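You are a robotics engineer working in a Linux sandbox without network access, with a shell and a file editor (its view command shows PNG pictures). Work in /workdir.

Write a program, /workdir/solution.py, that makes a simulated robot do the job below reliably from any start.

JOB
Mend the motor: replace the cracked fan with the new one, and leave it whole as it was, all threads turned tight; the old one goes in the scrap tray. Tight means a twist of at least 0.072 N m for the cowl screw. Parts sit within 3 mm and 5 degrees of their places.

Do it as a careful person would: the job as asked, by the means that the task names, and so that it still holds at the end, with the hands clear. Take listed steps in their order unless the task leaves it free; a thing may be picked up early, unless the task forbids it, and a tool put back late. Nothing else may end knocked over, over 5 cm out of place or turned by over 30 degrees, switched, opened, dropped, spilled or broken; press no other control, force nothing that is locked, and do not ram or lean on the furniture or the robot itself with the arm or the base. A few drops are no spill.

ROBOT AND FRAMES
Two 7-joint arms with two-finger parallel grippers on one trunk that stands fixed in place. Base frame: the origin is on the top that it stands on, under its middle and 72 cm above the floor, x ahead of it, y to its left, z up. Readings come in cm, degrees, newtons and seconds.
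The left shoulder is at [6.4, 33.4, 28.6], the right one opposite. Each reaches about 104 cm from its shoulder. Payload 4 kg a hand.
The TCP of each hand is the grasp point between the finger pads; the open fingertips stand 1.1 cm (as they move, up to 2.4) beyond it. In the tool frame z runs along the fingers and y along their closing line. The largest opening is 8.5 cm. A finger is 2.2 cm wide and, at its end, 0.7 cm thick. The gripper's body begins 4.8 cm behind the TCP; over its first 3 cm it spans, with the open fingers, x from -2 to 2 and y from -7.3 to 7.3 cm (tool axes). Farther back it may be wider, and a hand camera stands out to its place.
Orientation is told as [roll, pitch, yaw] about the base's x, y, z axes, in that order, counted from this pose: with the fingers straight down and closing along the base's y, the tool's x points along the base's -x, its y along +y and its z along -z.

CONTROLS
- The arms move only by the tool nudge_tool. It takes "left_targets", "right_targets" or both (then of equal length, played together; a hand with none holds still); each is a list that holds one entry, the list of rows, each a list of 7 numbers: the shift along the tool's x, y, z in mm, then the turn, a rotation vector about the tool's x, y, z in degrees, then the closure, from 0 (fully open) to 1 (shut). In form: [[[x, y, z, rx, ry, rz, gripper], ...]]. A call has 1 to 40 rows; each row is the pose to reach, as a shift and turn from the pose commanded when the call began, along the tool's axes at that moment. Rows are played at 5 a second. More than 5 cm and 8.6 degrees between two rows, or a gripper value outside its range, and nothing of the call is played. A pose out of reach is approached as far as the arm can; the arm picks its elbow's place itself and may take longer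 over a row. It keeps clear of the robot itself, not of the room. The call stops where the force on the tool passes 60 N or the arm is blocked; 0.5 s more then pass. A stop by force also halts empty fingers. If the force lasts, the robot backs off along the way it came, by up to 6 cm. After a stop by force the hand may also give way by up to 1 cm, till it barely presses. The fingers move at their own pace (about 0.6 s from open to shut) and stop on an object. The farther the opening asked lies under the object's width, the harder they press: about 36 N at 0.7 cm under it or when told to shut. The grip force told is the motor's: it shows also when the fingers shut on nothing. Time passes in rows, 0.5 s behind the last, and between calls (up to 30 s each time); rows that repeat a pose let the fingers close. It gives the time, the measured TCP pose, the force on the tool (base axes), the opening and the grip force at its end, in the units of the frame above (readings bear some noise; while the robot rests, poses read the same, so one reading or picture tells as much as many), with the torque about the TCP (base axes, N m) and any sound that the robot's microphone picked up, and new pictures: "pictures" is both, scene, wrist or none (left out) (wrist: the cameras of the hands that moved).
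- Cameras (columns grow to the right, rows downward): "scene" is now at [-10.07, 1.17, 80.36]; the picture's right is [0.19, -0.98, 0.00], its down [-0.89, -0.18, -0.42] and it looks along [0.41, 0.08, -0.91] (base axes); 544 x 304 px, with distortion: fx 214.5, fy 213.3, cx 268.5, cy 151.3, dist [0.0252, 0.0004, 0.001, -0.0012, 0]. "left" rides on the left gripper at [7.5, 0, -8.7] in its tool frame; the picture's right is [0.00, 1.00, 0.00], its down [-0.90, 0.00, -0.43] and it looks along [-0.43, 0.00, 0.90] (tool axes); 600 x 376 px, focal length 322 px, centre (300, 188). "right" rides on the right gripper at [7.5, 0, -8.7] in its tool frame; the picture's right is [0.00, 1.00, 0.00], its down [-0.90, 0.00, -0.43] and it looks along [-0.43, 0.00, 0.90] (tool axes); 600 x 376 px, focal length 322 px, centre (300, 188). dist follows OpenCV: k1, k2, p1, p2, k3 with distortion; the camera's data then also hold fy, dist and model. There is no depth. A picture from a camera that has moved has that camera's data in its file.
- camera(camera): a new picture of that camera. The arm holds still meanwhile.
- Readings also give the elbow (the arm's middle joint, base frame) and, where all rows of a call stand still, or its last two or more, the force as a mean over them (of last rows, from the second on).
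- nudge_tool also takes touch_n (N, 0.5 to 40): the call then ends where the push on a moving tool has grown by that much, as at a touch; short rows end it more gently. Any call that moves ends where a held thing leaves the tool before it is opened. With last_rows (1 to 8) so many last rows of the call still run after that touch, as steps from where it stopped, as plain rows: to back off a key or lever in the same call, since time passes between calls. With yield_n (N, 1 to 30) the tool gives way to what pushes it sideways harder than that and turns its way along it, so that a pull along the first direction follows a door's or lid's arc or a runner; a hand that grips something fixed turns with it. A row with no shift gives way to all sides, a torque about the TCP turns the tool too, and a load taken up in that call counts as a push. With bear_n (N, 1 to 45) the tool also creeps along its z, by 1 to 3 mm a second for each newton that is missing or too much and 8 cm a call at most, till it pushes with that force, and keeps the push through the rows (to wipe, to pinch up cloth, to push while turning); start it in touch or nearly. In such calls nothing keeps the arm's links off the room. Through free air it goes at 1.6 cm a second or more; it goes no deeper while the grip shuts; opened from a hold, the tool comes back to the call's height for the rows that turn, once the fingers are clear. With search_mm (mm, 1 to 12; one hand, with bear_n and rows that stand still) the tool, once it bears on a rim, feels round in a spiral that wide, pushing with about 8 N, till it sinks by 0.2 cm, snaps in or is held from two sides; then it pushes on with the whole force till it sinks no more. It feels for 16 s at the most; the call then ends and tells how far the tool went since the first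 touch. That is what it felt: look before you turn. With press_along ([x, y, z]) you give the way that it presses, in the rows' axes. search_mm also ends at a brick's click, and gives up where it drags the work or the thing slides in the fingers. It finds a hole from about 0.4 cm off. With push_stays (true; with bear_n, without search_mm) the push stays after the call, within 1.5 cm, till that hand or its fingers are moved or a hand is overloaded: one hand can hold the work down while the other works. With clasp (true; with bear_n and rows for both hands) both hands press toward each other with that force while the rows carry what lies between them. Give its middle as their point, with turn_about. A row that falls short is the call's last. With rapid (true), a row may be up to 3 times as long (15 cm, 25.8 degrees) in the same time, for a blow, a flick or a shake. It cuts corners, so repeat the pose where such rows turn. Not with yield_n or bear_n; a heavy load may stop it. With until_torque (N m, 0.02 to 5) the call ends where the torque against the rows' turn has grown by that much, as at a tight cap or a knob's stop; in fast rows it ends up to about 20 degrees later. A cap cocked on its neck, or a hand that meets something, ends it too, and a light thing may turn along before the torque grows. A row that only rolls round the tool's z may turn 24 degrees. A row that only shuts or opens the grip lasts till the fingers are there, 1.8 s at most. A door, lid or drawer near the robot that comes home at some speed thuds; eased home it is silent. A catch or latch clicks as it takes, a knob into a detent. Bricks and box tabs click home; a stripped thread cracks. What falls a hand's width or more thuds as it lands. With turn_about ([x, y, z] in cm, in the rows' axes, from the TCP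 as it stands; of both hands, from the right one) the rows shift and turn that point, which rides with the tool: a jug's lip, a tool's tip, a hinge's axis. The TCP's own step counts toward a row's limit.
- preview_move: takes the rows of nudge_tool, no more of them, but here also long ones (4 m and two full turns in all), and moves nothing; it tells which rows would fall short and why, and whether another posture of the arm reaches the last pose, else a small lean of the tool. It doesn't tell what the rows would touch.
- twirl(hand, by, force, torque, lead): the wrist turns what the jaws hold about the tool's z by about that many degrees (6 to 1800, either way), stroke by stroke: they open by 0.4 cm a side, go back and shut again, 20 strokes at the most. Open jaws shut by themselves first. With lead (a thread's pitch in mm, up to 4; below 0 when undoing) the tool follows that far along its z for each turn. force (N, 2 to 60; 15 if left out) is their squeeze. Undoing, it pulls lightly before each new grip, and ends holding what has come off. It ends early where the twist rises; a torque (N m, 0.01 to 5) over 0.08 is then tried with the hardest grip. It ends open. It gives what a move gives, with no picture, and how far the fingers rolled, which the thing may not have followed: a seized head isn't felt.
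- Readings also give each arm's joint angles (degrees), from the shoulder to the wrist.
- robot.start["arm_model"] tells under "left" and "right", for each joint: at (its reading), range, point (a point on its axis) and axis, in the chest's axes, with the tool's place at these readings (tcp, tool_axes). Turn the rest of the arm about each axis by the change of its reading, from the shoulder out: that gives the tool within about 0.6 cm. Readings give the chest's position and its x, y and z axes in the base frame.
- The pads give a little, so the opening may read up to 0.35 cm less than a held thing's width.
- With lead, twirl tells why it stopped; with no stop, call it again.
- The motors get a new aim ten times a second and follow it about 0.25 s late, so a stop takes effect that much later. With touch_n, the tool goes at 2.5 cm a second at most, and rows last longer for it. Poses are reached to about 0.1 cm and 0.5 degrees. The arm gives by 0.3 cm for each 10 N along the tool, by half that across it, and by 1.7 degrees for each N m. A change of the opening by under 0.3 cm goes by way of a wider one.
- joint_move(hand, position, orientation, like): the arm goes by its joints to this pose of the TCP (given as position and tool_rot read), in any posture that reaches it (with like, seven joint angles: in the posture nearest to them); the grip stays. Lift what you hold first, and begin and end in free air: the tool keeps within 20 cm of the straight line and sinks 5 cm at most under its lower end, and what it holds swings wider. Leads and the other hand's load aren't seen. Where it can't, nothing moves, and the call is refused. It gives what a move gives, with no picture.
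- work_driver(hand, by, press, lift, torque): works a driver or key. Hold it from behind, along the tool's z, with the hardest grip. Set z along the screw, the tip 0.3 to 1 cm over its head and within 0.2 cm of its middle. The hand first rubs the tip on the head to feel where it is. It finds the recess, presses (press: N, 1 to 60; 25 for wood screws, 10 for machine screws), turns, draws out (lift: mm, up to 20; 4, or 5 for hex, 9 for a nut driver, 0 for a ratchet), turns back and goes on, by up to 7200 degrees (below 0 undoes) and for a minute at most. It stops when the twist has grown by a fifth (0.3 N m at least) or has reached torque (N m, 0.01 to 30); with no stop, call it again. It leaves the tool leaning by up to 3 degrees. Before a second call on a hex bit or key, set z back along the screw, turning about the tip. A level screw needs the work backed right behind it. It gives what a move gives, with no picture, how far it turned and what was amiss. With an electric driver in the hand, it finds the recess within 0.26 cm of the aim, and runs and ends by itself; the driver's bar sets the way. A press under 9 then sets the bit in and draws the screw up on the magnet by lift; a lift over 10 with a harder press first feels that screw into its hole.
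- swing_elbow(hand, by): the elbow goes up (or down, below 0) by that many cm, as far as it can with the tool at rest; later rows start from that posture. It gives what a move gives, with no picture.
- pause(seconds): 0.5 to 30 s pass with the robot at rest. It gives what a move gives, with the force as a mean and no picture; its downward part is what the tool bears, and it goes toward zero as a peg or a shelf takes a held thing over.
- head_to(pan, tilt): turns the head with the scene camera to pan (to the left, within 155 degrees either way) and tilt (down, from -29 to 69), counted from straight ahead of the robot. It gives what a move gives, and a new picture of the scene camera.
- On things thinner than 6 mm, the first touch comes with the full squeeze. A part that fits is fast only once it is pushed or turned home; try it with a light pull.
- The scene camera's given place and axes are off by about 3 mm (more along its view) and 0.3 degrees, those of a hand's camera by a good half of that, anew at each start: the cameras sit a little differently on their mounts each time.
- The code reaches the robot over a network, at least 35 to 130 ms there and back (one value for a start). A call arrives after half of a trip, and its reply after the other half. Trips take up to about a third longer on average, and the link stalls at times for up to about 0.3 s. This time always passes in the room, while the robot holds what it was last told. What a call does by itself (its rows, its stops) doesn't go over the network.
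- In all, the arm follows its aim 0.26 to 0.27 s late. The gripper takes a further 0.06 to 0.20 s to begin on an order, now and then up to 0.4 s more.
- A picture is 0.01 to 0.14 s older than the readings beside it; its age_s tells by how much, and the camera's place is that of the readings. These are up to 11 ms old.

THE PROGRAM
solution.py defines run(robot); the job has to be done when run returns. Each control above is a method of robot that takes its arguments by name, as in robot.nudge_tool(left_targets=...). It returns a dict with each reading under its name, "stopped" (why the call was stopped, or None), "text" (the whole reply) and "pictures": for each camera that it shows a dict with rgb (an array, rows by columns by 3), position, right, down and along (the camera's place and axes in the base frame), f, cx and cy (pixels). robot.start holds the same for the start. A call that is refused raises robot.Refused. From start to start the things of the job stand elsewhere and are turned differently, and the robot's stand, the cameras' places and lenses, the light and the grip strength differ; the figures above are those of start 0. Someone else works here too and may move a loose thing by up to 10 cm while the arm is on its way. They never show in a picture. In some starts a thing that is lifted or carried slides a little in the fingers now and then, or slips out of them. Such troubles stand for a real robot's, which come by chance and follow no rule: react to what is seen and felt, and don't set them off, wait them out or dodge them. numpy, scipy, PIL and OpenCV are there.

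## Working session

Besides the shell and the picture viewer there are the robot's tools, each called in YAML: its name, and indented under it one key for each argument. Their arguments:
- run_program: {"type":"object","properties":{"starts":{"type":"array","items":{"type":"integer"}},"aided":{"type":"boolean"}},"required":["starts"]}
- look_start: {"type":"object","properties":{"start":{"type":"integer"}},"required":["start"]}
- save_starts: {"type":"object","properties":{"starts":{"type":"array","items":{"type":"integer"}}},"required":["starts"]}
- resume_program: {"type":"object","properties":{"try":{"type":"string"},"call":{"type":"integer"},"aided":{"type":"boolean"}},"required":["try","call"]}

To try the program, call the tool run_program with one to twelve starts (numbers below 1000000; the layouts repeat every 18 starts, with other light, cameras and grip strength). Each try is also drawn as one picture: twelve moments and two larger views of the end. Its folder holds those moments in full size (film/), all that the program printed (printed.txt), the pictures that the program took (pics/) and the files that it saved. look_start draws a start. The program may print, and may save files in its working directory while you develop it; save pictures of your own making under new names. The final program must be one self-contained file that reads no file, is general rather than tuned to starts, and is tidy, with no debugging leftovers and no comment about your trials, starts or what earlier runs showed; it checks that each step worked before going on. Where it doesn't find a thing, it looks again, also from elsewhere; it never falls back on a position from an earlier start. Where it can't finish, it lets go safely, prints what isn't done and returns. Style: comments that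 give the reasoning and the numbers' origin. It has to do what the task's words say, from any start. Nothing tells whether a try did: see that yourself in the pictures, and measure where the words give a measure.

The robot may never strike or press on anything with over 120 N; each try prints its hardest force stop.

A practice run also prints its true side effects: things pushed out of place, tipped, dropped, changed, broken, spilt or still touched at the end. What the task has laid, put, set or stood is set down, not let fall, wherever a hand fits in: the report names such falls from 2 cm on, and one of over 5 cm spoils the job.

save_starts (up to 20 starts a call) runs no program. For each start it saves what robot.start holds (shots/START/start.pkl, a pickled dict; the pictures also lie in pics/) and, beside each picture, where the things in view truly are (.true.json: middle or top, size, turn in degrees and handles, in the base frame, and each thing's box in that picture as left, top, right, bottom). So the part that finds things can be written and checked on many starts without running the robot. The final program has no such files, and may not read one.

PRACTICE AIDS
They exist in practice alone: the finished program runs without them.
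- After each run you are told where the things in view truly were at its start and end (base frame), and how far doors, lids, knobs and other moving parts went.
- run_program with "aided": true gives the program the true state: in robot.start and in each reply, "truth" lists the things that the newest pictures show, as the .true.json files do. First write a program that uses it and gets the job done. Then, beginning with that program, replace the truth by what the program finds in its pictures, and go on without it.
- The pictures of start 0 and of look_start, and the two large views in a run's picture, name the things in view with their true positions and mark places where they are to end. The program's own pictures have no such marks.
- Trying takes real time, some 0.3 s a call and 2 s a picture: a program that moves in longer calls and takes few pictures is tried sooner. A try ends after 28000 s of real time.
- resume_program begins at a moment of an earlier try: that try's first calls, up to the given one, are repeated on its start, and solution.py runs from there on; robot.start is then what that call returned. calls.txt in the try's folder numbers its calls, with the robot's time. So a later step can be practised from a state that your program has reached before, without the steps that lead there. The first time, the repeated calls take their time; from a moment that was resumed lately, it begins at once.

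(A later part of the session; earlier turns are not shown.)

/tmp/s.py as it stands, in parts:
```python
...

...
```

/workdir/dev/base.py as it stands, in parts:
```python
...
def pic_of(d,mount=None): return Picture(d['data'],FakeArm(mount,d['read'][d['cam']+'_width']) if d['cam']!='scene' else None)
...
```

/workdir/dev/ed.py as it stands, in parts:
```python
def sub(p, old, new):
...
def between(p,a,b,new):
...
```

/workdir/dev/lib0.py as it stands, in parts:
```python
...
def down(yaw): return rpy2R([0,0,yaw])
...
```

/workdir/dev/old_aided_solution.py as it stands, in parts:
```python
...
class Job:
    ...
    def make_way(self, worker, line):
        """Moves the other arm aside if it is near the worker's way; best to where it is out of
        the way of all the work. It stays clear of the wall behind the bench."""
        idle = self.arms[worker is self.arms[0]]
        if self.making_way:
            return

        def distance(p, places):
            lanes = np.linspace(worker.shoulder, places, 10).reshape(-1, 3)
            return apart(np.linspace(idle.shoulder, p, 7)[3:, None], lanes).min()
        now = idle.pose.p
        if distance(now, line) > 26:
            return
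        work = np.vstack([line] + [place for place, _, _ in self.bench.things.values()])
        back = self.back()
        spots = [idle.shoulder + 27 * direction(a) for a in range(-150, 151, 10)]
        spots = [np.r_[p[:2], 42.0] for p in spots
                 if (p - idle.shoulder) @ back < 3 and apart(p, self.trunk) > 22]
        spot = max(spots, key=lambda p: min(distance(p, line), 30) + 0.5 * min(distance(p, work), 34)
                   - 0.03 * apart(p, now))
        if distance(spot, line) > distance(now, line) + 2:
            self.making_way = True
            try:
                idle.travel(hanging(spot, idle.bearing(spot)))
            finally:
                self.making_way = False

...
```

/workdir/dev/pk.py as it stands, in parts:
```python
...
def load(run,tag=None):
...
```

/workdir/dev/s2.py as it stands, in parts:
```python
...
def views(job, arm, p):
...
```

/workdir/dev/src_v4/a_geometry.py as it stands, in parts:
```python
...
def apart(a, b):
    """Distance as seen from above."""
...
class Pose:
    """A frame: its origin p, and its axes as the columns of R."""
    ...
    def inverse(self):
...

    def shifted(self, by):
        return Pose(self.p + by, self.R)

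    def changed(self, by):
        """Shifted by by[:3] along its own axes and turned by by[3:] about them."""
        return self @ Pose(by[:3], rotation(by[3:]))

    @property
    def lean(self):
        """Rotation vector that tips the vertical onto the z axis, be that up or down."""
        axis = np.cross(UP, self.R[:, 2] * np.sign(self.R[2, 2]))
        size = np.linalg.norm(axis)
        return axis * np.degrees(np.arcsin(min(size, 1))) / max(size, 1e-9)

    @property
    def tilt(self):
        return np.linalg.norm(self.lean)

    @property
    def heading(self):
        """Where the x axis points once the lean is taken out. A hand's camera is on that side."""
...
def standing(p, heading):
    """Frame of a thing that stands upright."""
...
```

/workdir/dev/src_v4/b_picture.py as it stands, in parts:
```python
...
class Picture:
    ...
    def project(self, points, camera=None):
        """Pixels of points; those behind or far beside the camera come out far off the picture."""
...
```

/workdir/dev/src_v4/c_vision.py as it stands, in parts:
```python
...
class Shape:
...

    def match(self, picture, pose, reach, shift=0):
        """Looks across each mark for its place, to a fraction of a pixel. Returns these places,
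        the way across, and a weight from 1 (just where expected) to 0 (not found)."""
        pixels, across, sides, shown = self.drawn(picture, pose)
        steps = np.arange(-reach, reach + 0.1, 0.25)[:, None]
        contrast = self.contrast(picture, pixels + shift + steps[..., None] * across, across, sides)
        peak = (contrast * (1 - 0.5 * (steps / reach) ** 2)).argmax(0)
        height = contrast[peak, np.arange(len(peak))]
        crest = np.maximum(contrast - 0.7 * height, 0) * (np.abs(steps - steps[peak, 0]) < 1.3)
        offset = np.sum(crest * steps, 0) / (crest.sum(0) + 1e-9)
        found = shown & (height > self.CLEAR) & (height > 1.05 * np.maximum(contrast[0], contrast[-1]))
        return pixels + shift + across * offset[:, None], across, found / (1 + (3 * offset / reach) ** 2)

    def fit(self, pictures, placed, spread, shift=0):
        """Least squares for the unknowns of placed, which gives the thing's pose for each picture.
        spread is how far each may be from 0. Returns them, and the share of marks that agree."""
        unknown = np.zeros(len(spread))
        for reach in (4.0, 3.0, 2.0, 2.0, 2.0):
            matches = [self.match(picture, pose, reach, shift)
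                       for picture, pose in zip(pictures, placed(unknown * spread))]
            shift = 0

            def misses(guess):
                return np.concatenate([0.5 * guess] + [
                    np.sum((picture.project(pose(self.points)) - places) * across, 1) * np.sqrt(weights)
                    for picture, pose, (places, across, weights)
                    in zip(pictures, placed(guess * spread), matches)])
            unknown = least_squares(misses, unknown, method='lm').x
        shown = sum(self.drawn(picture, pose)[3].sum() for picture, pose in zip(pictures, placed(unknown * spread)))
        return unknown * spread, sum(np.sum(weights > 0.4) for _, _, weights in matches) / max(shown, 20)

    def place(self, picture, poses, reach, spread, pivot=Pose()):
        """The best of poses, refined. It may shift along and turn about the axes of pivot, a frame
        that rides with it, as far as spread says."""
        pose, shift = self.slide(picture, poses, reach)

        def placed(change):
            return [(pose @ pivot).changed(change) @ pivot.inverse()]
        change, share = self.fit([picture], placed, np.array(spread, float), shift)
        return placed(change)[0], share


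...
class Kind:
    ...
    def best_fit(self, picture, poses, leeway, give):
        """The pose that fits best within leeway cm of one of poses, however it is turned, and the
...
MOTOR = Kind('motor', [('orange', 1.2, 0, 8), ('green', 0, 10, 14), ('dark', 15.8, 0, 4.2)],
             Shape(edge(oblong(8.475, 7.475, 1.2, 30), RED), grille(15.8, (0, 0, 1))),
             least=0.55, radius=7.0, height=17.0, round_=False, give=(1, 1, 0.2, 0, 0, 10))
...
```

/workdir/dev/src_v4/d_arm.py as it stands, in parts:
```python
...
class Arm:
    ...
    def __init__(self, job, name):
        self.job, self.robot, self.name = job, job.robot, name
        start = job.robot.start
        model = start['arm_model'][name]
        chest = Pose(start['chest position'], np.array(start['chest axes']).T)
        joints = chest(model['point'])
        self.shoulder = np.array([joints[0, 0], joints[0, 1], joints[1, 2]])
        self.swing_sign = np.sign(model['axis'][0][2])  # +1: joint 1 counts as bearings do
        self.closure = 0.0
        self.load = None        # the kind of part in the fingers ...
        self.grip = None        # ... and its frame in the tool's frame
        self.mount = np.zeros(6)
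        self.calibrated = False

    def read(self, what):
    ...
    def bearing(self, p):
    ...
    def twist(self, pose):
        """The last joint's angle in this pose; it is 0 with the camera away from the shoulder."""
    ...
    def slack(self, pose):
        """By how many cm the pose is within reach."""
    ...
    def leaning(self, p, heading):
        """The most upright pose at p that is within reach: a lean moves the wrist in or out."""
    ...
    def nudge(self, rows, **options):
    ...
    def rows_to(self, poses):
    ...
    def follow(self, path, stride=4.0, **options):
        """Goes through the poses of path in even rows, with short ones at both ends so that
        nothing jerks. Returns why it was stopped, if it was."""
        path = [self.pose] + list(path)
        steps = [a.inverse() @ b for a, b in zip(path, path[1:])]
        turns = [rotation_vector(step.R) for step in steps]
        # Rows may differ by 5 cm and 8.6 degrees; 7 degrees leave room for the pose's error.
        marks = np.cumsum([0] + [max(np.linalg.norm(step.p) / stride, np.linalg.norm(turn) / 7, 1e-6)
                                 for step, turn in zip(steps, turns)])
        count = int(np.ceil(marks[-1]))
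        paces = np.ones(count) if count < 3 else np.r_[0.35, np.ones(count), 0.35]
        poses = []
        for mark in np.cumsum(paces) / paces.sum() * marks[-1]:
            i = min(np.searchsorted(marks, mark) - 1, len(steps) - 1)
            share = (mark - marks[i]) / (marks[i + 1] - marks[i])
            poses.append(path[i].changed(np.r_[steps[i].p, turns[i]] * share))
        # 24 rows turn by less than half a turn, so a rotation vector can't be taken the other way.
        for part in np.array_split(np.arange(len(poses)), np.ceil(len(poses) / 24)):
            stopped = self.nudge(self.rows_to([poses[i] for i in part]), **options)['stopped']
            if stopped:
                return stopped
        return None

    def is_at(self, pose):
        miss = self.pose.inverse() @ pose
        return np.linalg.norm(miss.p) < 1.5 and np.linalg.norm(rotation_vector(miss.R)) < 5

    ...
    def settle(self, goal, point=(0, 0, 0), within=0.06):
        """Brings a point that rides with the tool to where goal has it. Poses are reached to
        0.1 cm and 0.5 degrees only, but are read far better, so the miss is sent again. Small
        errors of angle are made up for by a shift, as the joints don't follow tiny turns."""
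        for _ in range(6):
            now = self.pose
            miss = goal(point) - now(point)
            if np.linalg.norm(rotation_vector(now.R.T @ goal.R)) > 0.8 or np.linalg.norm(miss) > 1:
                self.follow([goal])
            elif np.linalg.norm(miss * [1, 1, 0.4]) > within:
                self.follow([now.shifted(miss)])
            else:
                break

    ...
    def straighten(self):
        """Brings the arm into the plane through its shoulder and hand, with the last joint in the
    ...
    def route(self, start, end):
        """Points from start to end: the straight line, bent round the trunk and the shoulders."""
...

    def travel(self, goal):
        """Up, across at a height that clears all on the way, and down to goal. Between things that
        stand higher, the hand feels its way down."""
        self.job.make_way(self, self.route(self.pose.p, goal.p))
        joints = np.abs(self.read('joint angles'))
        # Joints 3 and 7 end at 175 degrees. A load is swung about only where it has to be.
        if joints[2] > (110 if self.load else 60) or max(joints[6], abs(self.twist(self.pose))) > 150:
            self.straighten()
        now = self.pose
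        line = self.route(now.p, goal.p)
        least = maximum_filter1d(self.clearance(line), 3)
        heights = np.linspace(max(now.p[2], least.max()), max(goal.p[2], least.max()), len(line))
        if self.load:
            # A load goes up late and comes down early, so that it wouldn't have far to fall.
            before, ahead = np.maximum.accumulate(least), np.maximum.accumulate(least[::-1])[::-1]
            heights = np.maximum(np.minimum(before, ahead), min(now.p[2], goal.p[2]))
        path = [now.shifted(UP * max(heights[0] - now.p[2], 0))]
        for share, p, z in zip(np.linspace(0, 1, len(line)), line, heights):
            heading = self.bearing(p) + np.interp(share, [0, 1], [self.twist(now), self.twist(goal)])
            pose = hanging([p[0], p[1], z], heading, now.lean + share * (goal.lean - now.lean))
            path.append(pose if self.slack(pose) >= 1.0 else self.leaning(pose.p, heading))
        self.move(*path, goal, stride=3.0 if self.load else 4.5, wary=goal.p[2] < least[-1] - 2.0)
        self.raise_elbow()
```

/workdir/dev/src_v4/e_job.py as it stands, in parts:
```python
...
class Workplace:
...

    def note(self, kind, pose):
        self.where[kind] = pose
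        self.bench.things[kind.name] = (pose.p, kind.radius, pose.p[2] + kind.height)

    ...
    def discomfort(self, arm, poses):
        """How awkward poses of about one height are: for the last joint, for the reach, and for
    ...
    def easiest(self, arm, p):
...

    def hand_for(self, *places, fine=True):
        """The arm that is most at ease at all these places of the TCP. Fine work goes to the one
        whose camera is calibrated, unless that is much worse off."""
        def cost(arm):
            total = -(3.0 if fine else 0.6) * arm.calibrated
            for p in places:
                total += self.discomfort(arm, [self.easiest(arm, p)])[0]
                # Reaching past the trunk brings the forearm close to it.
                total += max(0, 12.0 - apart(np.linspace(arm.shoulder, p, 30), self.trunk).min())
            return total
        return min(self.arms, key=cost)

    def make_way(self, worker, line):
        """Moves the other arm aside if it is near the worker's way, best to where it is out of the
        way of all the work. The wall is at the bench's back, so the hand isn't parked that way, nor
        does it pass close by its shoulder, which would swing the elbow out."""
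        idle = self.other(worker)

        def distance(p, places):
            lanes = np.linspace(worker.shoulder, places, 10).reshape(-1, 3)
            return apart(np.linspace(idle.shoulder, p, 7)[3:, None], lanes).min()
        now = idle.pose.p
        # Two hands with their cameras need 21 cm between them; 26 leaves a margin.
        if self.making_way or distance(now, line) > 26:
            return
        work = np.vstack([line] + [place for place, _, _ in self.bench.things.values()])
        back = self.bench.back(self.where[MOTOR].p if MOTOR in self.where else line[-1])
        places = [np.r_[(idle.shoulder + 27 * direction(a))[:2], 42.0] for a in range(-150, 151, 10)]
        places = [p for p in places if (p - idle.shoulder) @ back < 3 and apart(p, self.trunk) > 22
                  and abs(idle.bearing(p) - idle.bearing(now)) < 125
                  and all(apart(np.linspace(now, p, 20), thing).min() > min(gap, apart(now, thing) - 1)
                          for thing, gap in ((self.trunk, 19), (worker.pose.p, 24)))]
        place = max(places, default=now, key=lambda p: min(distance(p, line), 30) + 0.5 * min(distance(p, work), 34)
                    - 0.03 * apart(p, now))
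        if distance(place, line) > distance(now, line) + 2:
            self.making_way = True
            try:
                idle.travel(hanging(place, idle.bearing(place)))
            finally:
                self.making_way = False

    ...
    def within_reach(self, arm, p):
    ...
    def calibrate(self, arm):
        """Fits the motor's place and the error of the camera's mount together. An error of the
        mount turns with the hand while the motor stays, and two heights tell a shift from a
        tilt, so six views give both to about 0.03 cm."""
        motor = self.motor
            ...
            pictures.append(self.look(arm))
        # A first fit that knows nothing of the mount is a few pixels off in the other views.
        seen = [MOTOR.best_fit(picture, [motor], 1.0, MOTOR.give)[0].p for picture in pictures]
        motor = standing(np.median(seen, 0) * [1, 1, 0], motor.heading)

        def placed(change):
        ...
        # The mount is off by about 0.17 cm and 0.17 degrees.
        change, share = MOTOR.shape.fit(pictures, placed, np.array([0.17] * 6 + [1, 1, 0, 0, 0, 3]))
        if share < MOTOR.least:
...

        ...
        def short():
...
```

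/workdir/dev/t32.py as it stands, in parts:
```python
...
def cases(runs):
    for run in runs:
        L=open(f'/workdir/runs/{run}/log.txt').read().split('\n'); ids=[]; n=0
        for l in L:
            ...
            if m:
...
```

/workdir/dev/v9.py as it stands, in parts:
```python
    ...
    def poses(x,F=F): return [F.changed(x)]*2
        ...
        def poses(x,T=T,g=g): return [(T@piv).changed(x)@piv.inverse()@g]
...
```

View /workdir/v/a.png

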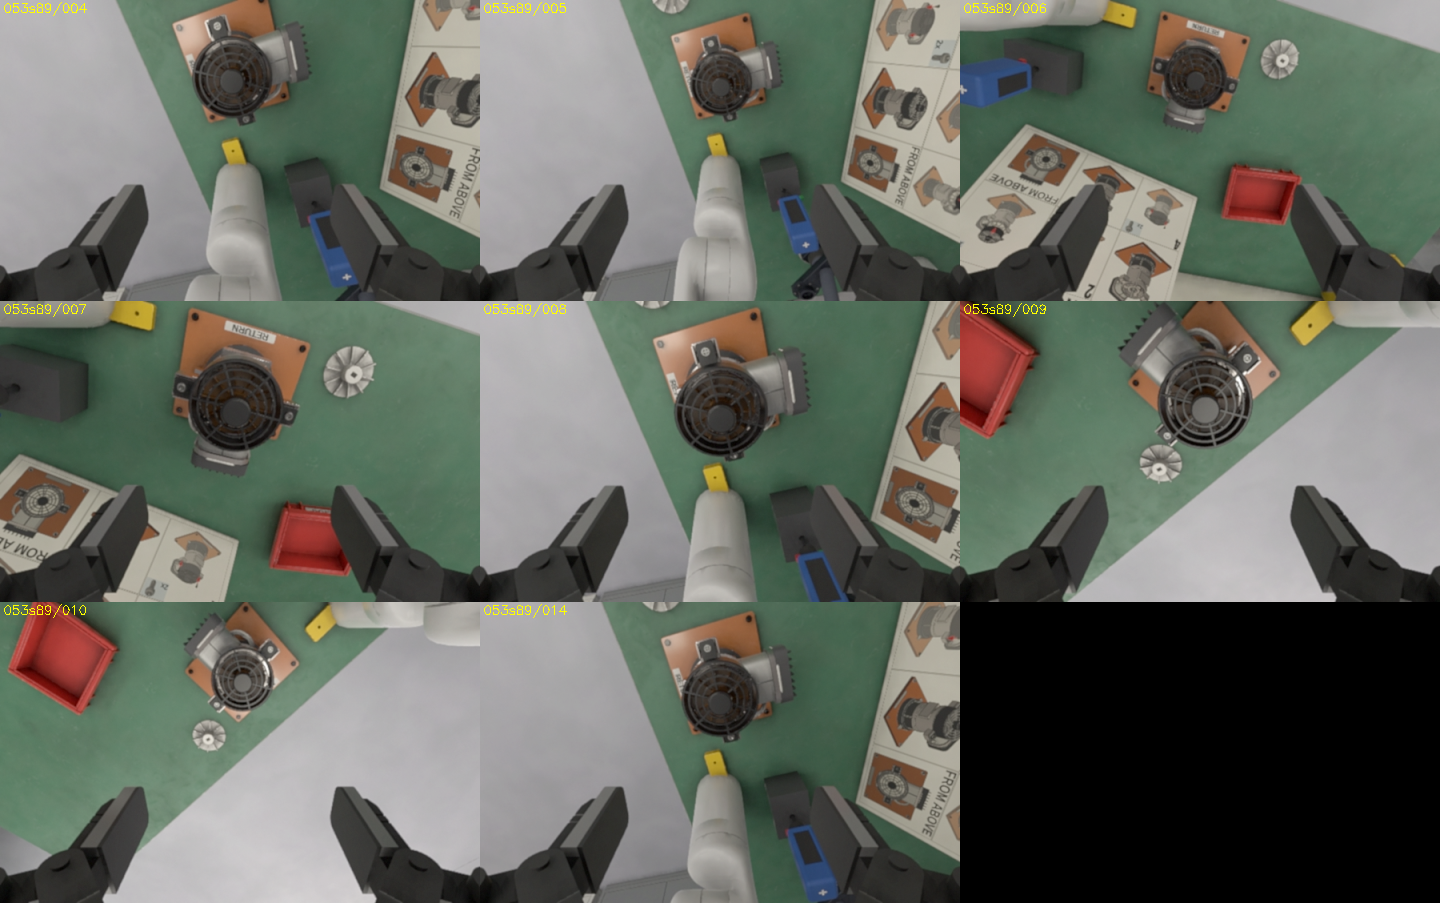

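```bash
cd /workdir/dev; cat > t34.py <<'E'
from base import *
ds=load('053_start89')
ds=[d for d in ds if d['tag'].startswith('calibrate')][:6]
pics=[pic_of(d) for d in ds]
motor=Pose(*ds[0]['where']['motor']); print(motor.p,motor.heading)
fits=[MOTOR.best_fit(p,[motor],1.0,MOTOR.give) for p in pics]
for f,s in fits: print(f.p,round(f.heading,1),round(s,2))
motor=standing(np.median([f.p for f,s in fits],0)*[1,1,0],motor.heading)
def placed(change):
    return [picture.given @ picture.given.changed(change[:6]).inverse() @ motor.changed(change[6:]) for picture in pics]
change,share=MOTOR.shape.fit(pics,placed,np.array([0.17]*6+[1,1,0,0,0,3]))
print(change,share)
E
python3 t34.py; grep -h calibrated ../runs/0[345]*/log.txt | cut -c1-100 | sed 's/.*mount \[//; s/\].*//' | python3 -c "
import sys,numpy as np
a=np.array([[float(x) for x in l.split()] for l in sys.stdin]); print(len(a),a.std(0).round(2),abs(a).max(0).round(2))"
```

```text
[26.562 44.897  0.178] 44.87262532898647
[26.619 45.014  0.295] 45.0 0.72
[25.547 44.749  0.333] 45.0 0.66
[25.659 44.786  0.159] 45.1 0.71
[26.612 44.924  0.22 ] 45.1 0.61
[26.222 44.081  0.098] 45.1 0.67
[26.292 43.981  0.206] 45.1 0.74
[-0.139 -0.239  0.004 -0.547  0.156  0.036  0.205 -0.01  -0.     0.     0.    -0.073] 0.2218284904323175
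82 [0.1  0.12 0.18 0.11 0.09 0.07] [0.31 0.41 0.46 0.35 0.29 0.19]
```

```bash
cd /workdir; cat dev/ed.py; cat > dev/p.py <<'E'
from ed import *
sub(C, '''    def fit(self, pictures, placed, spread, shift=0):
        """Least squares for the unknowns of placed, which gives the thing's pose for each picture.
        spread is how far each may be from 0. Returns them, and the share of marks that agree."""
        unknown = np.zeros(len(spread))
        for reach in (4.0, 3.0, 2.0, 2.0, 2.0):
            matches = [self.match(picture, pose, reach, shift)
                       for picture, pose in zip(pictures, placed(unknown * spread))]
            shift = 0
''', '''    def fit(self, pictures, placed, spread, shifts=None):
        """Least squares for the unknowns of placed, which gives the thing's pose for each picture.
        spread is how far each may be from 0, and shifts tell where to look for the marks at first.
        Returns the unknowns, and the share of marks that agree."""
        unknown = np.zeros(len(spread))
        for reach in (4.0, 3.0, 2.0, 2.0, 2.0):
            matches = [self.match(picture, pose, reach, shift) for picture, pose, shift
                       in zip(pictures, placed(unknown * spread), shifts or [0] * len(pictures))]
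            shifts = None
''')
sub(C, "np.array(spread, float), shift)", "np.array(spread, float), [shift])")
sub(C, "def match(self, picture, pose, reach, shift=0):", "def match(self, picture, pose, reach, shift):")
sub(E, '''        # A first fit that knows nothing of the mount is a few pixels off in the other views.
        seen = [MOTOR.best_fit(picture, [motor], 1.0, MOTOR.give)[0].p for picture in pictures]
        motor = standing(np.median(seen, 0) * [1, 1, 0], motor.heading)
''', '''        # Till the mount is known the views differ by up to 1.5 cm, so each is fitted alone first.
        seen = [MOTOR.best_fit(picture, [motor], 1.5, MOTOR.give)[0] for picture in pictures]
        motor = standing(np.median([pose.p for pose in seen], 0) * [1, 1, 0], motor.heading)
        shifts = [picture.project(pose(MOTOR.shape.points)) - picture.project(motor(MOTOR.shape.points))
                  for picture, pose in zip(pictures, seen)]
''')
sub(E, "np.array([0.17] * 6 + [1, 1, 0, 0, 0, 3]))", "np.array([0.17] * 6 + [1, 1, 0, 0, 0, 3]), shifts)")
E
python3 dev/p.py; cd dev; cat > t34.py <<'E'
from base import *
import re
for run in ['053_start89']+sorted(os.path.basename(f) for f in glob.glob('/workdir/runs/0[45]3_start*')):
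    ds=[d for d in load(run) if d['tag'].startswith('calibrate')][:6]
    pictures=[pic_of(d) for d in ds]
    motor=Pose(*ds[0]['where']['motor'])
    seen = [MOTOR.best_fit(picture, [motor], 1.5, MOTOR.give)[0] for picture in pictures]
    motor = standing(np.median([pose.p for pose in seen], 0) * [1, 1, 0], motor.heading)
    shifts = [picture.project(pose(MOTOR.shape.points)) - picture.project(motor(MOTOR.shape.points))
                  for picture, pose in zip(pictures, seen)]
    def placed(change):
        return [picture.given @ picture.given.changed(change[:6]).inverse() @ motor.changed(change[6:]) for picture in pictures]
    change,share=MOTOR.shape.fit(pictures,placed,np.array([0.17]*6+[1,1,0,0,0,3]),shifts)
    old=[l.strip()[11:120] for l in open(f'/workdir/runs/{run}/log.txt') if 'calibrated' in l]
    print(run,change[:6].round(2),motor.changed(change[6:]).p.round(2),round(share,2),old[:1],flush=True)
E
timeout 570 python3 t34.py
```

```text
def sub(p, old, new):
    s=open(p).read(); assert s.count(old)==1,(p,old,s.count(old)); open(p,'w').write(s.replace(old,new))
def between(p,a,b,new):
    s=open(p).read(); i=s.index(a); j=s.index(b,i); open(p,'w').write(s[:i]+new+s[j:])
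A,B,C,D,E,F=('/workdir/src/%s.py'%n for n in ('a_geometry','b_picture','c_vision','d_arm','e_job','f_run'))
053_start89 [-0.04  0.31  0.33 -0.22  0.2   0.1 ] [26.16 44.59  0.  ] 0.71 []
043_start61 [ 0.13  0.14 -0.38 -0.08  0.12 -0.18] [37.49 11.95  0.  ] 0.74 ['left mount [ 0.13  0.14 -0.38 -0.07  0.12 -0.18] motor [37.49 11.95  0.  ] h45.3 l[0. 0.] (11.3s)']
043_start67 [ 0.03 -0.07  0.01 -0.17  0.03 -0.09] [23.29  2.09  0.  ] 0.72 ['left mount [ 0.03 -0.07  0.01 -0.17  0.03 -0.09] motor [23.29  2.09  0.  ] h135.4 l[0. 0.] (12.1s)']
043_start68 [ 0.1   0.1  -0.3   0.1   0.19  0.1 ] [26.22 44.56  0.  ] 0.76 ['left mount [ 0.1   0.1  -0.3   0.1   0.19  0.1 ] motor [26.22 44.56  0.  ] h45.0 l[0. 0.] (9.8s)']
043_start69 [-0.05  0.01  0.12 -0.08  0.13  0.09] [26.17 44.59  0.  ] 0.73 ['left mount [-0.05  0.01  0.12 -0.08  0.13  0.09] motor [26.17 44.59  0.  ] h45.1 l[0. 0.] (11.3s)']
043_start70 [-0.07 -0.1   0.27 -0.17 -0.04  0.1 ] [26.14 44.62  0.  ] 0.75 ['left mount [-0.07 -0.1   0.26 -0.17 -0.04  0.09] motor [26.14 44.62  0.  ] h44.8 l[0. 0.] (10.9s)']
043_start71 [-0.01 -0.02 -0.09 -0.12 -0.02  0.  ] [26.18 44.6   0.  ] 0.75 ['left mount [-0.01 -0.02 -0.09 -0.12 -0.02  0.  ] motor [26.18 44.6   0.  ] h45.0 l[0. 0.] (10.7s)']
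043_start73 [0.14 0.04 0.   0.01 0.12 0.02] [26.12 44.56  0.  ] 0.75 ['left mount [0.14 0.04 0.   0.01 0.12 0.02] motor [26.12 44.56  0.  ] h45.0 l[0. 0.] (11.7s)']
043_start74 [ 0.07  0.19 -0.16 -0.09  0.03  0.05] [44.48 19.09  0.  ] 0.72 ['left mount [ 0.07  0.19 -0.16 -0.09  0.03  0.05] motor [44.48 19.09  0.  ] h45.0 l[0. 0.] (11.4s)']
043_start75 [ 0.04 -0.1  -0.14 -0.06 -0.09 -0.1 ] [26.11 44.57  0.  ] 0.71 ['left mount [ 0.04 -0.1  -0.14 -0.06 -0.09 -0.1 ] motor [26.11 44.57  0.  ] h45.0 l[0. 0.] (11.0s)']
043_start76 [-0.23  0.15 -0.11  0.04 -0.01  0.06] [23.36  2.03  0.  ] 0.74 ['left mount [-0.23  0.14 -0.11  0.03 -0.01  0.06] motor [23.36  2.03  0.  ] h135.0 l[0. 0.] (12.0s)']
043_start77 [ 0.19  0.04  0.14  0.05  0.26 -0.  ] [26.13 44.54  0.  ] 0.74 ['left mount [ 0.18  0.04  0.14  0.05  0.26 -0.  ] motor [26.13 44.54  0.  ] h44.9 l[0. 0.] (9.4s)']
043_start78 [-0.07 -0.07  0.03  0.11  0.02  0.03] [26.13 44.6   0.  ] 0.74 ['left mount [-0.07 -0.07  0.03  0.11  0.02  0.03] motor [26.13 44.6   0.  ] h44.9 l[0. 0.] (10.8s)']
053_start79 [ 0.08 -0.    0.31 -0.07  0.1   0.12] [37.43 12.02  0.  ] 0.76 ['left mount [ 0.08 -0.    0.31 -0.07  0.1   0.12] motor [37.43 12.02  0.  ] h44.9 l[0. 0.] (10.3s)']
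053_start80 [ 0.08  0.07 -0.13 -0.17  0.04  0.04] [44.53 19.12  0.  ] 0.77 ['left mount [ 0.08  0.07 -0.13 -0.17  0.04  0.04] motor [44.53 19.12  0.  ] h44.9 l[0. 0.] (9.7s)']
053_start81 [-0.07 -0.08 -0.02  0.14  0.04  0.08] [26.16 44.55  0.  ] 0.73 ['left mount [-0.07 -0.08 -0.02  0.14  0.04  0.08] motor [26.16 44.55  0.  ] h45.0 l[0. 0.] (10.1s)']
053_start82 [ 0.01 -0.01  0.2  -0.01 -0.02  0.01] [19.83  5.66  0.  ] 0.76 ['left mount [ 0.01 -0.01  0.2  -0.01 -0.02  0.01] motor [19.83  5.66  0.  ] h135.1 l[0. 0.] (10.0s)']
053_start83 [ 0.   -0.15 -0.14 -0.09 -0.03  0.01] [16.25  9.15  0.  ] 0.74 ['left mount [ 0.   -0.15 -0.14 -0.09 -0.03  0.01] motor [16.25  9.15  0.  ] h135.0 l[0. 0.] (10.7s)']
053_start84 [ 0.02  0.04  0.21 -0.23  0.06  0.08] [16.3   9.18  0.  ] 0.77 ['left mount [ 0.02  0.04  0.21 -0.23  0.06  0.08] motor [16.3   9.18  0.  ] h135.0 l[0. 0.] (9.7s)']
053_start85 [ 0.08  0.19 -0.01  0.03  0.03 -0.02] [23.33  2.13  0.  ] 0.76 ['left mount [ 0.08  0.19 -0.01  0.03  0.03 -0.01] motor [23.33  2.13  0.  ] h135.0 l[0. 0.] (12.2s)']
053_start86 [ 0.01  0.17 -0.16  0.02  0.13  0.03] [26.1 44.6  0. ] 0.68 ['left mount [ 0.01  0.17 -0.16  0.02  0.14  0.03] motor [26.1 44.6  0. ] h45.2 l[0. 0.] (11.8s)']
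053_start87 [ 0.    0.03  0.01 -0.13  0.03  0.06] [26.06 44.56  0.  ] 0.7 ['left mount [ 0.    0.03  0.01 -0.12  0.02  0.06] motor [26.06 44.56  0.  ] h45.1 l[0. 0.] (12.3s)']
053_start88 [-0.03  0.05 -0.1   0.02  0.26  0.12] [26.19 44.59  0.  ] 0.69 ['left mount [-0.03  0.05 -0.1   0.02  0.26  0.12] motor [26.19 44.59  0.  ] h45.1 l[0. 0.] (11.8s)']
053_start89 [-0.04  0.31  0.33 -0.22  0.2   0.1 ] [26.16 44.59  0.  ] 0.71 []
```

```bash
cd /workdir; grep -n "q \[\|straight\|elbow\|==\|stop:\|blocked\|Stopped\|Trying" runs/052_start236/log.txt | cut -c1-220 | tail -32; ls runs/052_start236 runs/052_start236/film | head -30
```

```text
36: 15 139s l check_grip<bring<stow_driver<loosen_screws [58.8 43.  29.5] q [ -8  32   5  65  -2  82 -32]
39:    stop: stopped in row 19 (left hand): the force on the tool changed by as much as was asked; the  [58.67 43.23 19.5 ] [-0.7  0.8 -2.7]
40: 16 153s l stow_driver<loosen_screws [58.8 43.2 28.5] q [ -8  32   5  67  -3  80 -32]
42:== remove_cowl
43: 17 162s l approach<grip<take<remove_cowl [44.4 19.1 23.4] q [  6  19 -19  99   7  64  18]
46: 18 174s l check_grip<take<remove_cowl [44.6 19.  23.4] q [  6  19 -19  98   7  64  18]
49: 19 181s l check_grip<bring<hang_up<remove_cowl [58.3 43.4 30.1] q [-11  31   0  66   0  82  -3]
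51:    stop: stopped in row 16 (left hand): the force on the tool changed by as much as was asked; the  [58.31 43.42 25.73] [-0.4  0.   1.1]
52: 20 192s l hang_up<remove_cowl [58.2 43.6 31.7] q [-11  31   1  63   0  85  -3]
54:== scrap_old_fan
55: 21 196s l approach<grip<take<scrap_old_fan [44.6 18.9 21.6] q [ 10  20 -14 100   5  60   2]
58: 22 211s l check_grip<take<scrap_old_fan [44.6 19.2 21.6] q [  9  20 -14 100   5  60   2]
63: 23 219s l look_down<locate<after_slip<after_slip [34.7 17.1 28. ] q [ 13   6 -17 106   2  69  -2]
64: 24 223s l look_down<locate<after_slip<after_slip [34.5 17.1 31.5] q [ 17   3 -13 102   1  75 -81]
65: 25 230s l look_down<locate<after_slip<after_slip [34.5 17.1 31.4] q [ 10   4 -20 102   1  74  79]
67: 26 260s l look_down<locate<after_slip<after_slip [26.1 18.1 31.4] q [ 10  -7 -23 111  -3  76   5]
68: 27 264s l look_down<locate<after_slip<after_slip [26.1 18.2 31.5] q [  1  -8 -30 111  -4  76 -73]
69: 28 270s l look_down<locate<after_slip<after_slip [26.  18.1 31.4] q [ 20  -7 -14 112  -2  75  83]
71: 29 302s l look_down<from_above<outlooks<guesses<locate<after_slip<afte [34.6 17.  40. ] q [ 15   2 -15  87   1  91  -1]
72: 30 305s l look_down<locate<after_slip<after_slip [42.  12.2 28. ] q [ 16  17 -18  92   6  71  -5]
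73: 31 308s l look_down<locate<after_slip<after_slip [42. 12. 28.] q [ 27  16  -4  92   1  71 -81]
74: 32 315s l look_down<locate<after_slip<after_slip [41.9 12.1 28.1] q [  5  19 -33  92  11  72  69]
76: 33 352s l look_down<from_above<outlooks<guesses<locate<after_slip<afte [34.5 17.1 40. ] q [ 15   2 -14  87   0  91 -80]
77: 34 355s l look_down<locate<after_slip<after_slip [19.5 39.7 31.4] q [  3 -24  16 122   7  81 -15]
78: 35 359s l look_down<locate<after_slip<after_slip [19.7 39.5 31.4] q [-24 -22   1 122   0  81 -81]
79:    stop: stopped in row 12 (left hand): the arm was blocked (upper arm on something outside); the c [19.49 39.86 31.24] [0.4 0.3 0.3]
95:<run_path>.Trouble: the left arm was stopped (stopped in row 12 (left hand): the arm was blocked (upper arm on something outside); the commanded pose is now the measured one)
104:right_elbow: [3.86, -36.57, 70.45]
112:stopped in row 12 (left hand): the arm was blocked (upper arm on something outside); the commanded pose is now the measured one
113: 36 366s l  [19.5 39.9 31.2] q [ 31 -29  29 122  14  84  44]
114: 37 366s r  [ 23.4 -12.3  42. ] q [53 -6  3 91  0 95  0]
115:Stopped: the left arm was stopped (stopped in row 12 (left hand): the arm was blocked (upper arm on something outside); the commanded pose is now the measured one). Not done: put the cracked fan in the scrap tray; fi
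runs/052_start236:
calls.txt
film
film.png
log.txt
map_loosen_screws.png
map_remove_cowl.png
map_scrap_old_fan.png
map_survey.png
p001.pkl
p002.pkl
p003.pkl
p004.pkl
p005.pkl
p006.pkl
p007.pkl
p008.pkl
p009.pkl
p010.pkl
p011.pkl
p012.pkl
p013.pkl
p014.pkl
p015.pkl
p016.pkl
p017.pkl
p018.pkl
p019.pkl
p020.pkl
p021.pkl
```

```bash
cd /workdir; sed -n 93,112p runs/052_start236/log.txt | cut -c1-200; python3 - <<'E'
import glob,pickle,numpy as np,re
# elbow positions by layout group, as seen in logged pictures: how far toward the wall
rows=[]
for f in glob.glob('runs/0[45]*_start*/p0*.pkl'):
    run=f.split('/')[1]; s=int(run.split('start')[1])%18
    if s not in (0,2,7,8): continue
    d=pickle.load(open(f,'rb')); r=d['read']
    for a in ('left','right'):
        e=np.array(r[a+'_elbow']); rows.append((run,f[-7:-4],a,e,e[:2]@np.array([-1,1])/2**.5))
rows.sort(key=lambda x:-x[4])
for x in rows[:12]: print(x)
E
```

```text
  File "solution.py", line 725, in move
    raise Trouble(f'the {self.name} arm was stopped ({stopped})')
<run_path>.Trouble: the left arm was stopped (stopped in row 12 (left hand): the arm was blocked (upper arm on something outside); the commanded pose is now the measured one)

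 42.03]
right_tool_rot: [-0.2, -0.1, -130.2]
right_contact_force: [0.2, -0.5, 0.1]
right_moment: [0.01, 0.02, 0.01]
right_width: 8.53
right_grasp_force: 0.1
right_joint angles: [53.3, -5.9, 3.2, 91.2, 0.2, 94.8, -0.2]
right_elbow: [3.86, -36.57, 70.45]
left joints allow a turn about the tool's z of: [110.0, -360.0]
the left upper arm leant on something, up to 58 N
chest position: [0.0, 0.01, 28.58]
chest axes: [[1.0, 0.0, -0.0001], [0.0, 1.0, 0.0003], [0.0001, -0.0003, 1.0]]
head pan, tilt: [0.0, 64.9]
hardest press of base, trunk or arm so far: 51 N
stops so far: 1
stopped in row 12 (left hand): the arm was blocked (upper arm on something outside); the commanded pose is now the measured one
('052_start236', '037', 'left', array([-10.68,  43.83,  65.46]), np.float64(38.5443906424787))
('052_start236', '036', 'left', array([-10.68,  43.83,  65.46]), np.float64(38.5443906424787))
('052_start236', '034', 'left', array([-11.36,  34.73,  66.8 ]), np.float64(32.59055154488797))
('042_start56', '002', 'left', array([ 6.25, 50.9 , 66.9 ]), np.float64(31.572317779979343))
('042_start56', '003', 'left', array([ 6.25, 50.9 , 66.9 ]), np.float64(31.572317779979343))
('042_start56', '001', 'left', array([ 6.25, 50.9 , 66.9 ]), np.float64(31.572317779979343))
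('051_start216', '024', 'left', array([-5.17, 38.94, 68.66]), np.float64(31.19048011813861))
('051_start216', '029', 'left', array([-2.55, 39.94, 69.04]), np.float64(30.0449671326164))
('051_start216', '023', 'left', array([-1.08, 40.17, 69.54]), np.float64(29.168154723945083))
('051_start216', '072', 'left', array([ 2.45, 43.46, 69.38]), np.float64(28.99844909646031))
('051_start216', '073', 'left', array([ 0.82, 41.59, 69.66]), np.float64(28.828743468975542))
('051_start216', '028', 'left', array([ 0.69, 40.81, 69.37]), np.float64(28.36912406120429))
```

View /workdir/runs/052_start236/film.png

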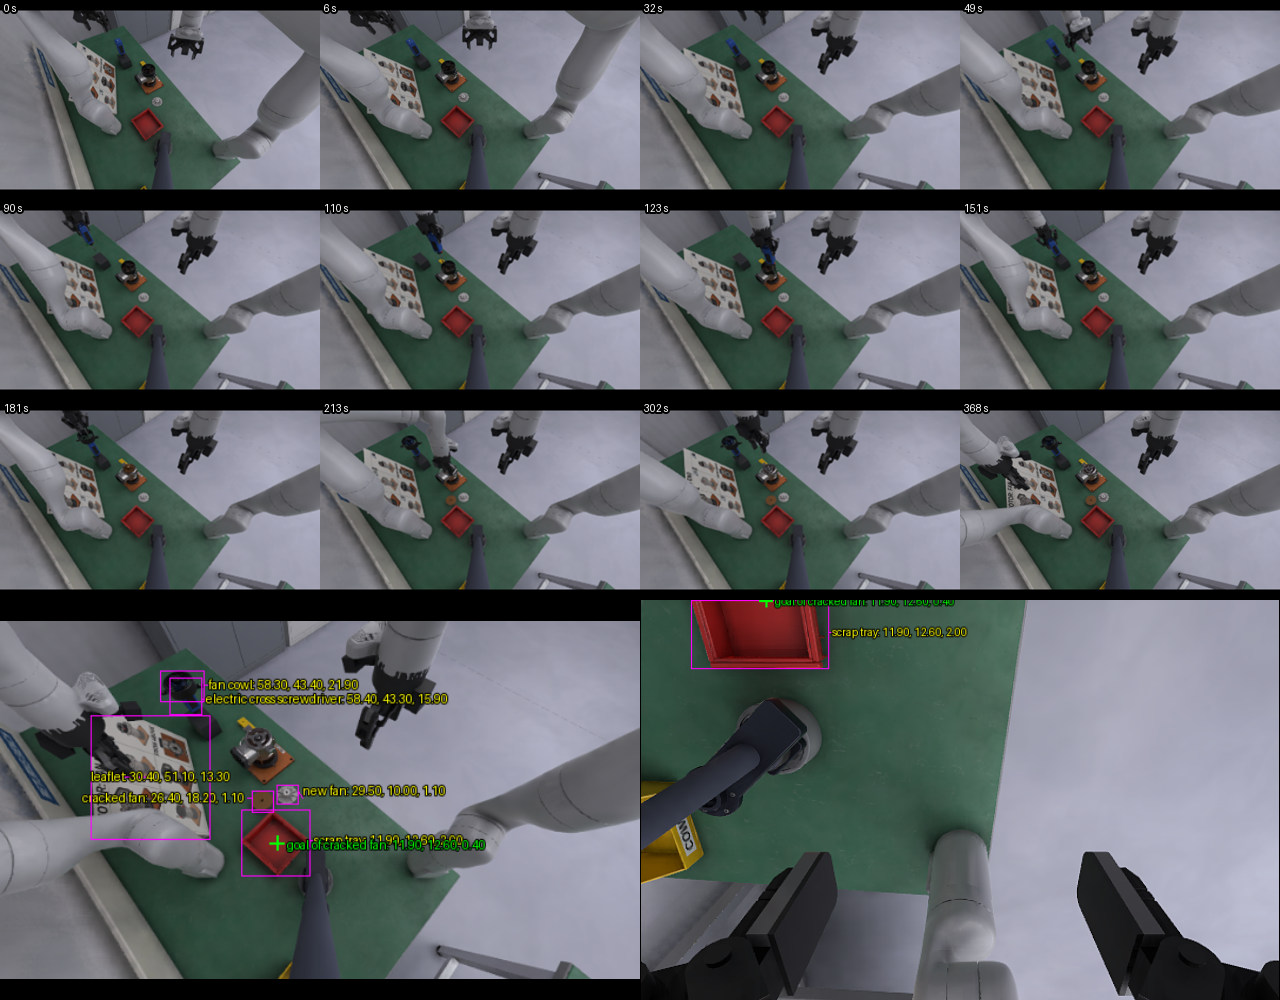

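```bash
cd /workdir; cat > dev/p.py <<'E'
from ed import *
sub(D, '''            stopped = self.nudge(self.rows_to([poses[i] for i in part]), **options)['stopped']
            if stopped:
                return stopped
        return None
''', '''            stopped = self.nudge(self.rows_to([poses[i] for i in part]), **options)['stopped']
            if stopped or not self.is_at(poses[part[-1]], 3.0):
                break
        return stopped
''')
sub(D, '''        nothing jerks. Returns why it was stopped, if it was."""''',
'''        nothing jerks. It gives up where the arm falls short. Returns why it was stopped, if it was."""''')
sub(D, '''    def is_at(self, pose):
        miss = self.pose.inverse() @ pose
        return np.linalg.norm(miss.p) < 1.5 and''', '''    def is_at(self, pose, within=1.5):
        miss = self.pose.inverse() @ pose
        return np.linalg.norm(miss.p) < within and''')
between(D, '''    def travel(self, goal):''', '''        now = self.pose
        line = self.route(now.p, goal.p)
''', '''    def is_wound_up(self, third):
        """Whether the first joint has crept toward its end (175 degrees), or the third past third."""
        joints = np.abs(self.read('joint angles'))
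        return joints[0] > max(145, abs(self.bearing(self.pose.p)) + 20) or joints[2] > third

    def travel(self, goal):
        """Goes to goal, and ends with room in all joints for the work there. A load is swung
        about for that only where it has to be."""
        self.job.make_way(self, self.route(self.pose.p, goal.p))
        last_joint = max(abs(self.read('joint angles')[6]), abs(self.twist(self.pose)))
        if self.is_wound_up(110 if self.load else 60) or last_joint > 150:
            self.straighten()
        try:
            self.cross(goal)
        except Short:
            if not self.is_wound_up(145):
                raise
        if self.is_wound_up(145):
            self.straighten()
            self.cross(goal)

    def cross(self, goal):
        """Up, across at a height that clears all on the way, and down to goal. Between things that
        stand higher, the hand feels its way down."""
''')
sub(E, '''    def note(self, kind, pose):''', '''    @property
    def back(self):
        """The way to the wall, which is at the bench's back. The motor is near its front."""
        return self.bench.back((self.where.get(MOTOR) or self.arms[0].pose).p)

    def note(self, kind, pose):''')
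sub(E, '''        back = self.bench.back(self.where[MOTOR].p if MOTOR in self.where else line[-1])
''', '''        back = self.back
''')
E
grep -n "within_reach\|bench.back" src/*.py
```

```text
src/e_job.py:103:        back = self.bench.back(self.where[MOTOR].p if MOTOR in self.where else line[-1])
src/e_job.py:148:    def within_reach(self, arm, p):
src/e_job.py:155:            able = [arm for arm in arms if self.within_reach(arm, place + 40 * UP)]
src/e_job.py:182:                         if any(self.within_reach(hand, p + height * UP) for hand in arms)]
```

```bash
cd /workdir; cat > dev/p.py <<'E'
from ed import *
between(E, '''    @property
    def back(self):''', '''    def note(self, kind, pose):''', '''    def to_wall(self, place):
        """The way to the wall at the bench's back. The motor, which is the first place that a hand
        goes to, is near the front."""
        return self.bench.back(self.motor.p if MOTOR in self.where else place)

''')
sub(E, '''        back = self.back
''', '''        back = self.to_wall(line[-1])
''')
sub(E, '''    def within_reach(self, arm, p):
        return arm.slack(arm.leaning(p, 0)) >= 1.0 and apart(p, arm.shoulder) > 12 and apart(p, self.trunk) > 10

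''', '')
sub(E, '''    def hand_for(self, *places, fine=True):''', '''    def within_reach(self, arm, p):
        """Close to its shoulder a hand swings the elbow out the other way, where the wall may be."""
        back = self.to_wall(p)
        nearest = 20 if min((arm.shoulder - self.trunk) @ back, (arm.shoulder - p) @ back) > 0 else 12
        return arm.slack(arm.leaning(p, 0)) >= 1.0 and apart(p, arm.shoulder) > nearest and apart(p, self.trunk) > 10

    def hand_for(self, *places, fine=True):''')
sub(E, '''                total += self.discomfort(arm, [self.easiest(arm, p)])[0]
''', '''                total += self.discomfort(arm, [self.easiest(arm, p)])[0] + 3.0 * (not self.within_reach(arm, p))
''')
E
python3 dev/p.py; cd dev; cat t32.py t33.py; cat t29.py | head -30
```

```text
from base import *
import re,time
from multiprocessing import Pool
KINDS={k.name:k for k in (COWL,NEW_FAN,OLD_FAN)}
Kind.in_view=1
_fit=Shape.fit; J=[]
def fit(s,pictures,placed,spread,shift=0):
    r=_fit(s,pictures,placed,spread,shift)
    if len(pictures)>1:
        p=placed(r[0])[0]; J.append((r[1],np.mean([s.drawn(v,p)[3] for v in pictures]),p))
    return r
Shape.fit=fit
def cases(runs):
    for run in runs:
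        L=open(f'/workdir/runs/{run}/log.txt').read().split('\n'); ids=[]; n=0
        for l in L:
            m=re.match(r' *(\d+) +\d+s [lr] look',l)
            if m: ids.append(int(m.group(1)))
            m=re.match(r'    fallen (.*) near \[(.*?)\]',l)
            if 'DROP' in l: n=0
            if m:
                n+=1
                if n<=2 or 'None' not in l: yield run,ids[-3:],m.group(1),[float(x) for x in m.group(2).split()]
def test(c):
    run,ids,name,near=c
    ds=[pickle.load(open('/workdir/runs/%s/p%03d.pkl'%(run,i),'rb')) for i in ids]
    kind=KINDS[name]; pics=[pic_of(d,d['mount']) for d in ds]; m=Pose(*ds[0]['where']['motor']); dr=Pose(*ds[0]['where']['driver'])
    J.clear(); pose=kind.fallen(pics,np.r_[near,0],[m.p+UP*(kind.seat+z) for z in (.3,2)]+[dr([0,0,18.75])])
    n={'cowl':'fan cowl'}.get(name,name); T=ds[-1]['T'].get(n)
    out=[(s,v,np.linalg.norm(p([0,0,kind.height/2])-T['centre']),p.tilt) for s,v,p in J]
    return c,T['tilt'],out
if __name__=='__main__':
    runs=[r for r in sorted(os.listdir('/workdir/runs')) if r.startswith(sys.argv[1])]
    cs=[c for c in cases(runs) if c[2]!='cowl' or c[0][-3:] in('214','218','219','220','222','217')]
    cv2.setNumThreads(1)
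    R=Pool(2).map(test,cs,1); pickle.dump(R,open('/tmp/R.pkl','wb'))
import pickle
for c,tilt,out in pickle.load(open('/tmp/R.pkl','rb')):
    good=[o for o in out if o[2]<0.7]; bad=[o for o in out if o[2]>1.5]
    f=lambda L,k: (lambda o:'%.2f v%.2f t%2d ->%.2f'%(o[0],o[1],o[3],o[0]*o[1]))(max(L,key=k)) if L else '-'.ljust(21)
    print(c[0][-3:],c[1][0],c[2][:5].ljust(5),'tilt %3d'%tilt,'true',f(good,lambda o:o[0]),'| false',f(bad,lambda o:o[0]),'|',f(bad,lambda o:o[0]*o[1]))
from base import *
import time
KINDS={k.name:k for k in (COWL,NEW_FAN,OLD_FAN)}
_fit=Shape.fit; J=[]
def fit(s,pictures,placed,spread,shift=0):
    r=_fit(s,pictures,placed,spread,shift)
    if len(pictures)>1: J.append((r[1],placed(r[0])[0]))
    return r
Shape.fit=fit
def test(run,ids,name):
    ds=[d for d in load(run) if int(d['file'][-3:]) in ids]
    kind=KINDS[name]; pics=[pic_of(d,d['mount']) for d in ds]; near=tool(ds[0]).p*[1,1,0]
    t=time.process_time(); J.clear(); pose=kind.fallen(pics,near,Pose(*ds[0]['where']['motor']))
    n={'cowl':'fan cowl'}.get(name,name); T=ds[-1]['T'].get(n)
    J.sort(key=lambda j:-j[0])
    print(run,ids,name,'true',T and (T['centre'],T.get('tilt')),'%.0fs'%(time.process_time()-t))
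    for s,p in J[:4]: print('     %.2f'%s,p([0,0,kind.height/2]).round(1),round(p.tilt))
if __name__=='__main__':
    test('044_start203',[27,28,29],'new fan')
    test('044_start203',[30,31,32],'new fan')
    test('044_start203',[35,36,37],'new fan')
    test('044_start206',[30,31],'new fan')
    test('044_start206',[33,34],'new fan')
    test('044_start200',[23,24],'cracked fan')Traceback (most recent call last):
  File "/workdir/dev/p.py", line 2, in <module>
    between(E, '''    @property
    ~~~~~~~^^^^^^^^^^^^^^^^^^^^
        def back(self):''', '''    def note(self, kind, pose):''', '''    def to_wall(self, place):
        ^^^^^^^^^^^^^^^^^^^^^^^^^^^^^^^^^^^^^^^^^^^^^^^^^^^^^^^^^^^^^^^^^^^^^^^^^^^^^^^^^^^^^^^^^^^
    ...<3 lines>...
    
    
    ''')
    ^^^^
  File "/workdir/dev/ed.py", line 4, in between
    s=open(p).read(); i=s.index(a); j=s.index(b,i); open(p,'w').write(s[:i]+new+s[j:])
                        ~~~~~~~^^^
ValueError: substring not found
```

```bash
cd /workdir; diff -r dev/src_v4 src
```

```text
diff -r dev/src_v4/c_vision.py src/c_vision.py
91c91
<     def match(self, picture, pose, reach, shift=0):
---
>     def match(self, picture, pose, reach, shift):
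104c104
<     def fit(self, pictures, placed, spread, shift=0):
---
>     def fit(self, pictures, placed, spread, shifts=None):
106c106,107
<         spread is how far each may be from 0. Returns them, and the share of marks that agree."""
---
>         spread is how far each may be from 0, and shifts tell where to look for the marks at first.
>         Returns the unknowns, and the share of marks that agree."""
109,111c110,112
<             matches = [self.match(picture, pose, reach, shift)
<                        for picture, pose in zip(pictures, placed(unknown * spread))]
<             shift = 0
---
>             matches = [self.match(picture, pose, reach, shift) for picture, pose, shift
>                        in zip(pictures, placed(unknown * spread), shifts or [0] * len(pictures))]
>             shifts = None
129c130
<         change, share = self.fit([picture], placed, np.array(spread, float), shift)
---
>         change, share = self.fit([picture], placed, np.array(spread, float), [shift])
diff -r dev/src_v4/e_job.py src/e_job.py
222,224c222,226
<         # A first fit that knows nothing of the mount is a few pixels off in the other views.
<         seen = [MOTOR.best_fit(picture, [motor], 1.0, MOTOR.give)[0].p for picture in pictures]
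<         motor = standing(np.median(seen, 0) * [1, 1, 0], motor.heading)
---
>         # Till the mount is known the views differ by up to 1.5 cm, so each is fitted alone first.
>         seen = [MOTOR.best_fit(picture, [motor], 1.5, MOTOR.give)[0] for picture in pictures]
>         motor = standing(np.median([pose.p for pose in seen], 0) * [1, 1, 0], motor.heading)
>         shifts = [picture.project(pose(MOTOR.shape.points)) - picture.project(motor(MOTOR.shape.points))
>                   for picture, pose in zip(pictures, seen)]
230c232
<         change, share = MOTOR.shape.fit(pictures, placed, np.array([0.17] * 6 + [1, 1, 0, 0, 0, 3]))
---
>         change, share = MOTOR.shape.fit(pictures, placed, np.array([0.17] * 6 + [1, 1, 0, 0, 0, 3]), shifts)
```

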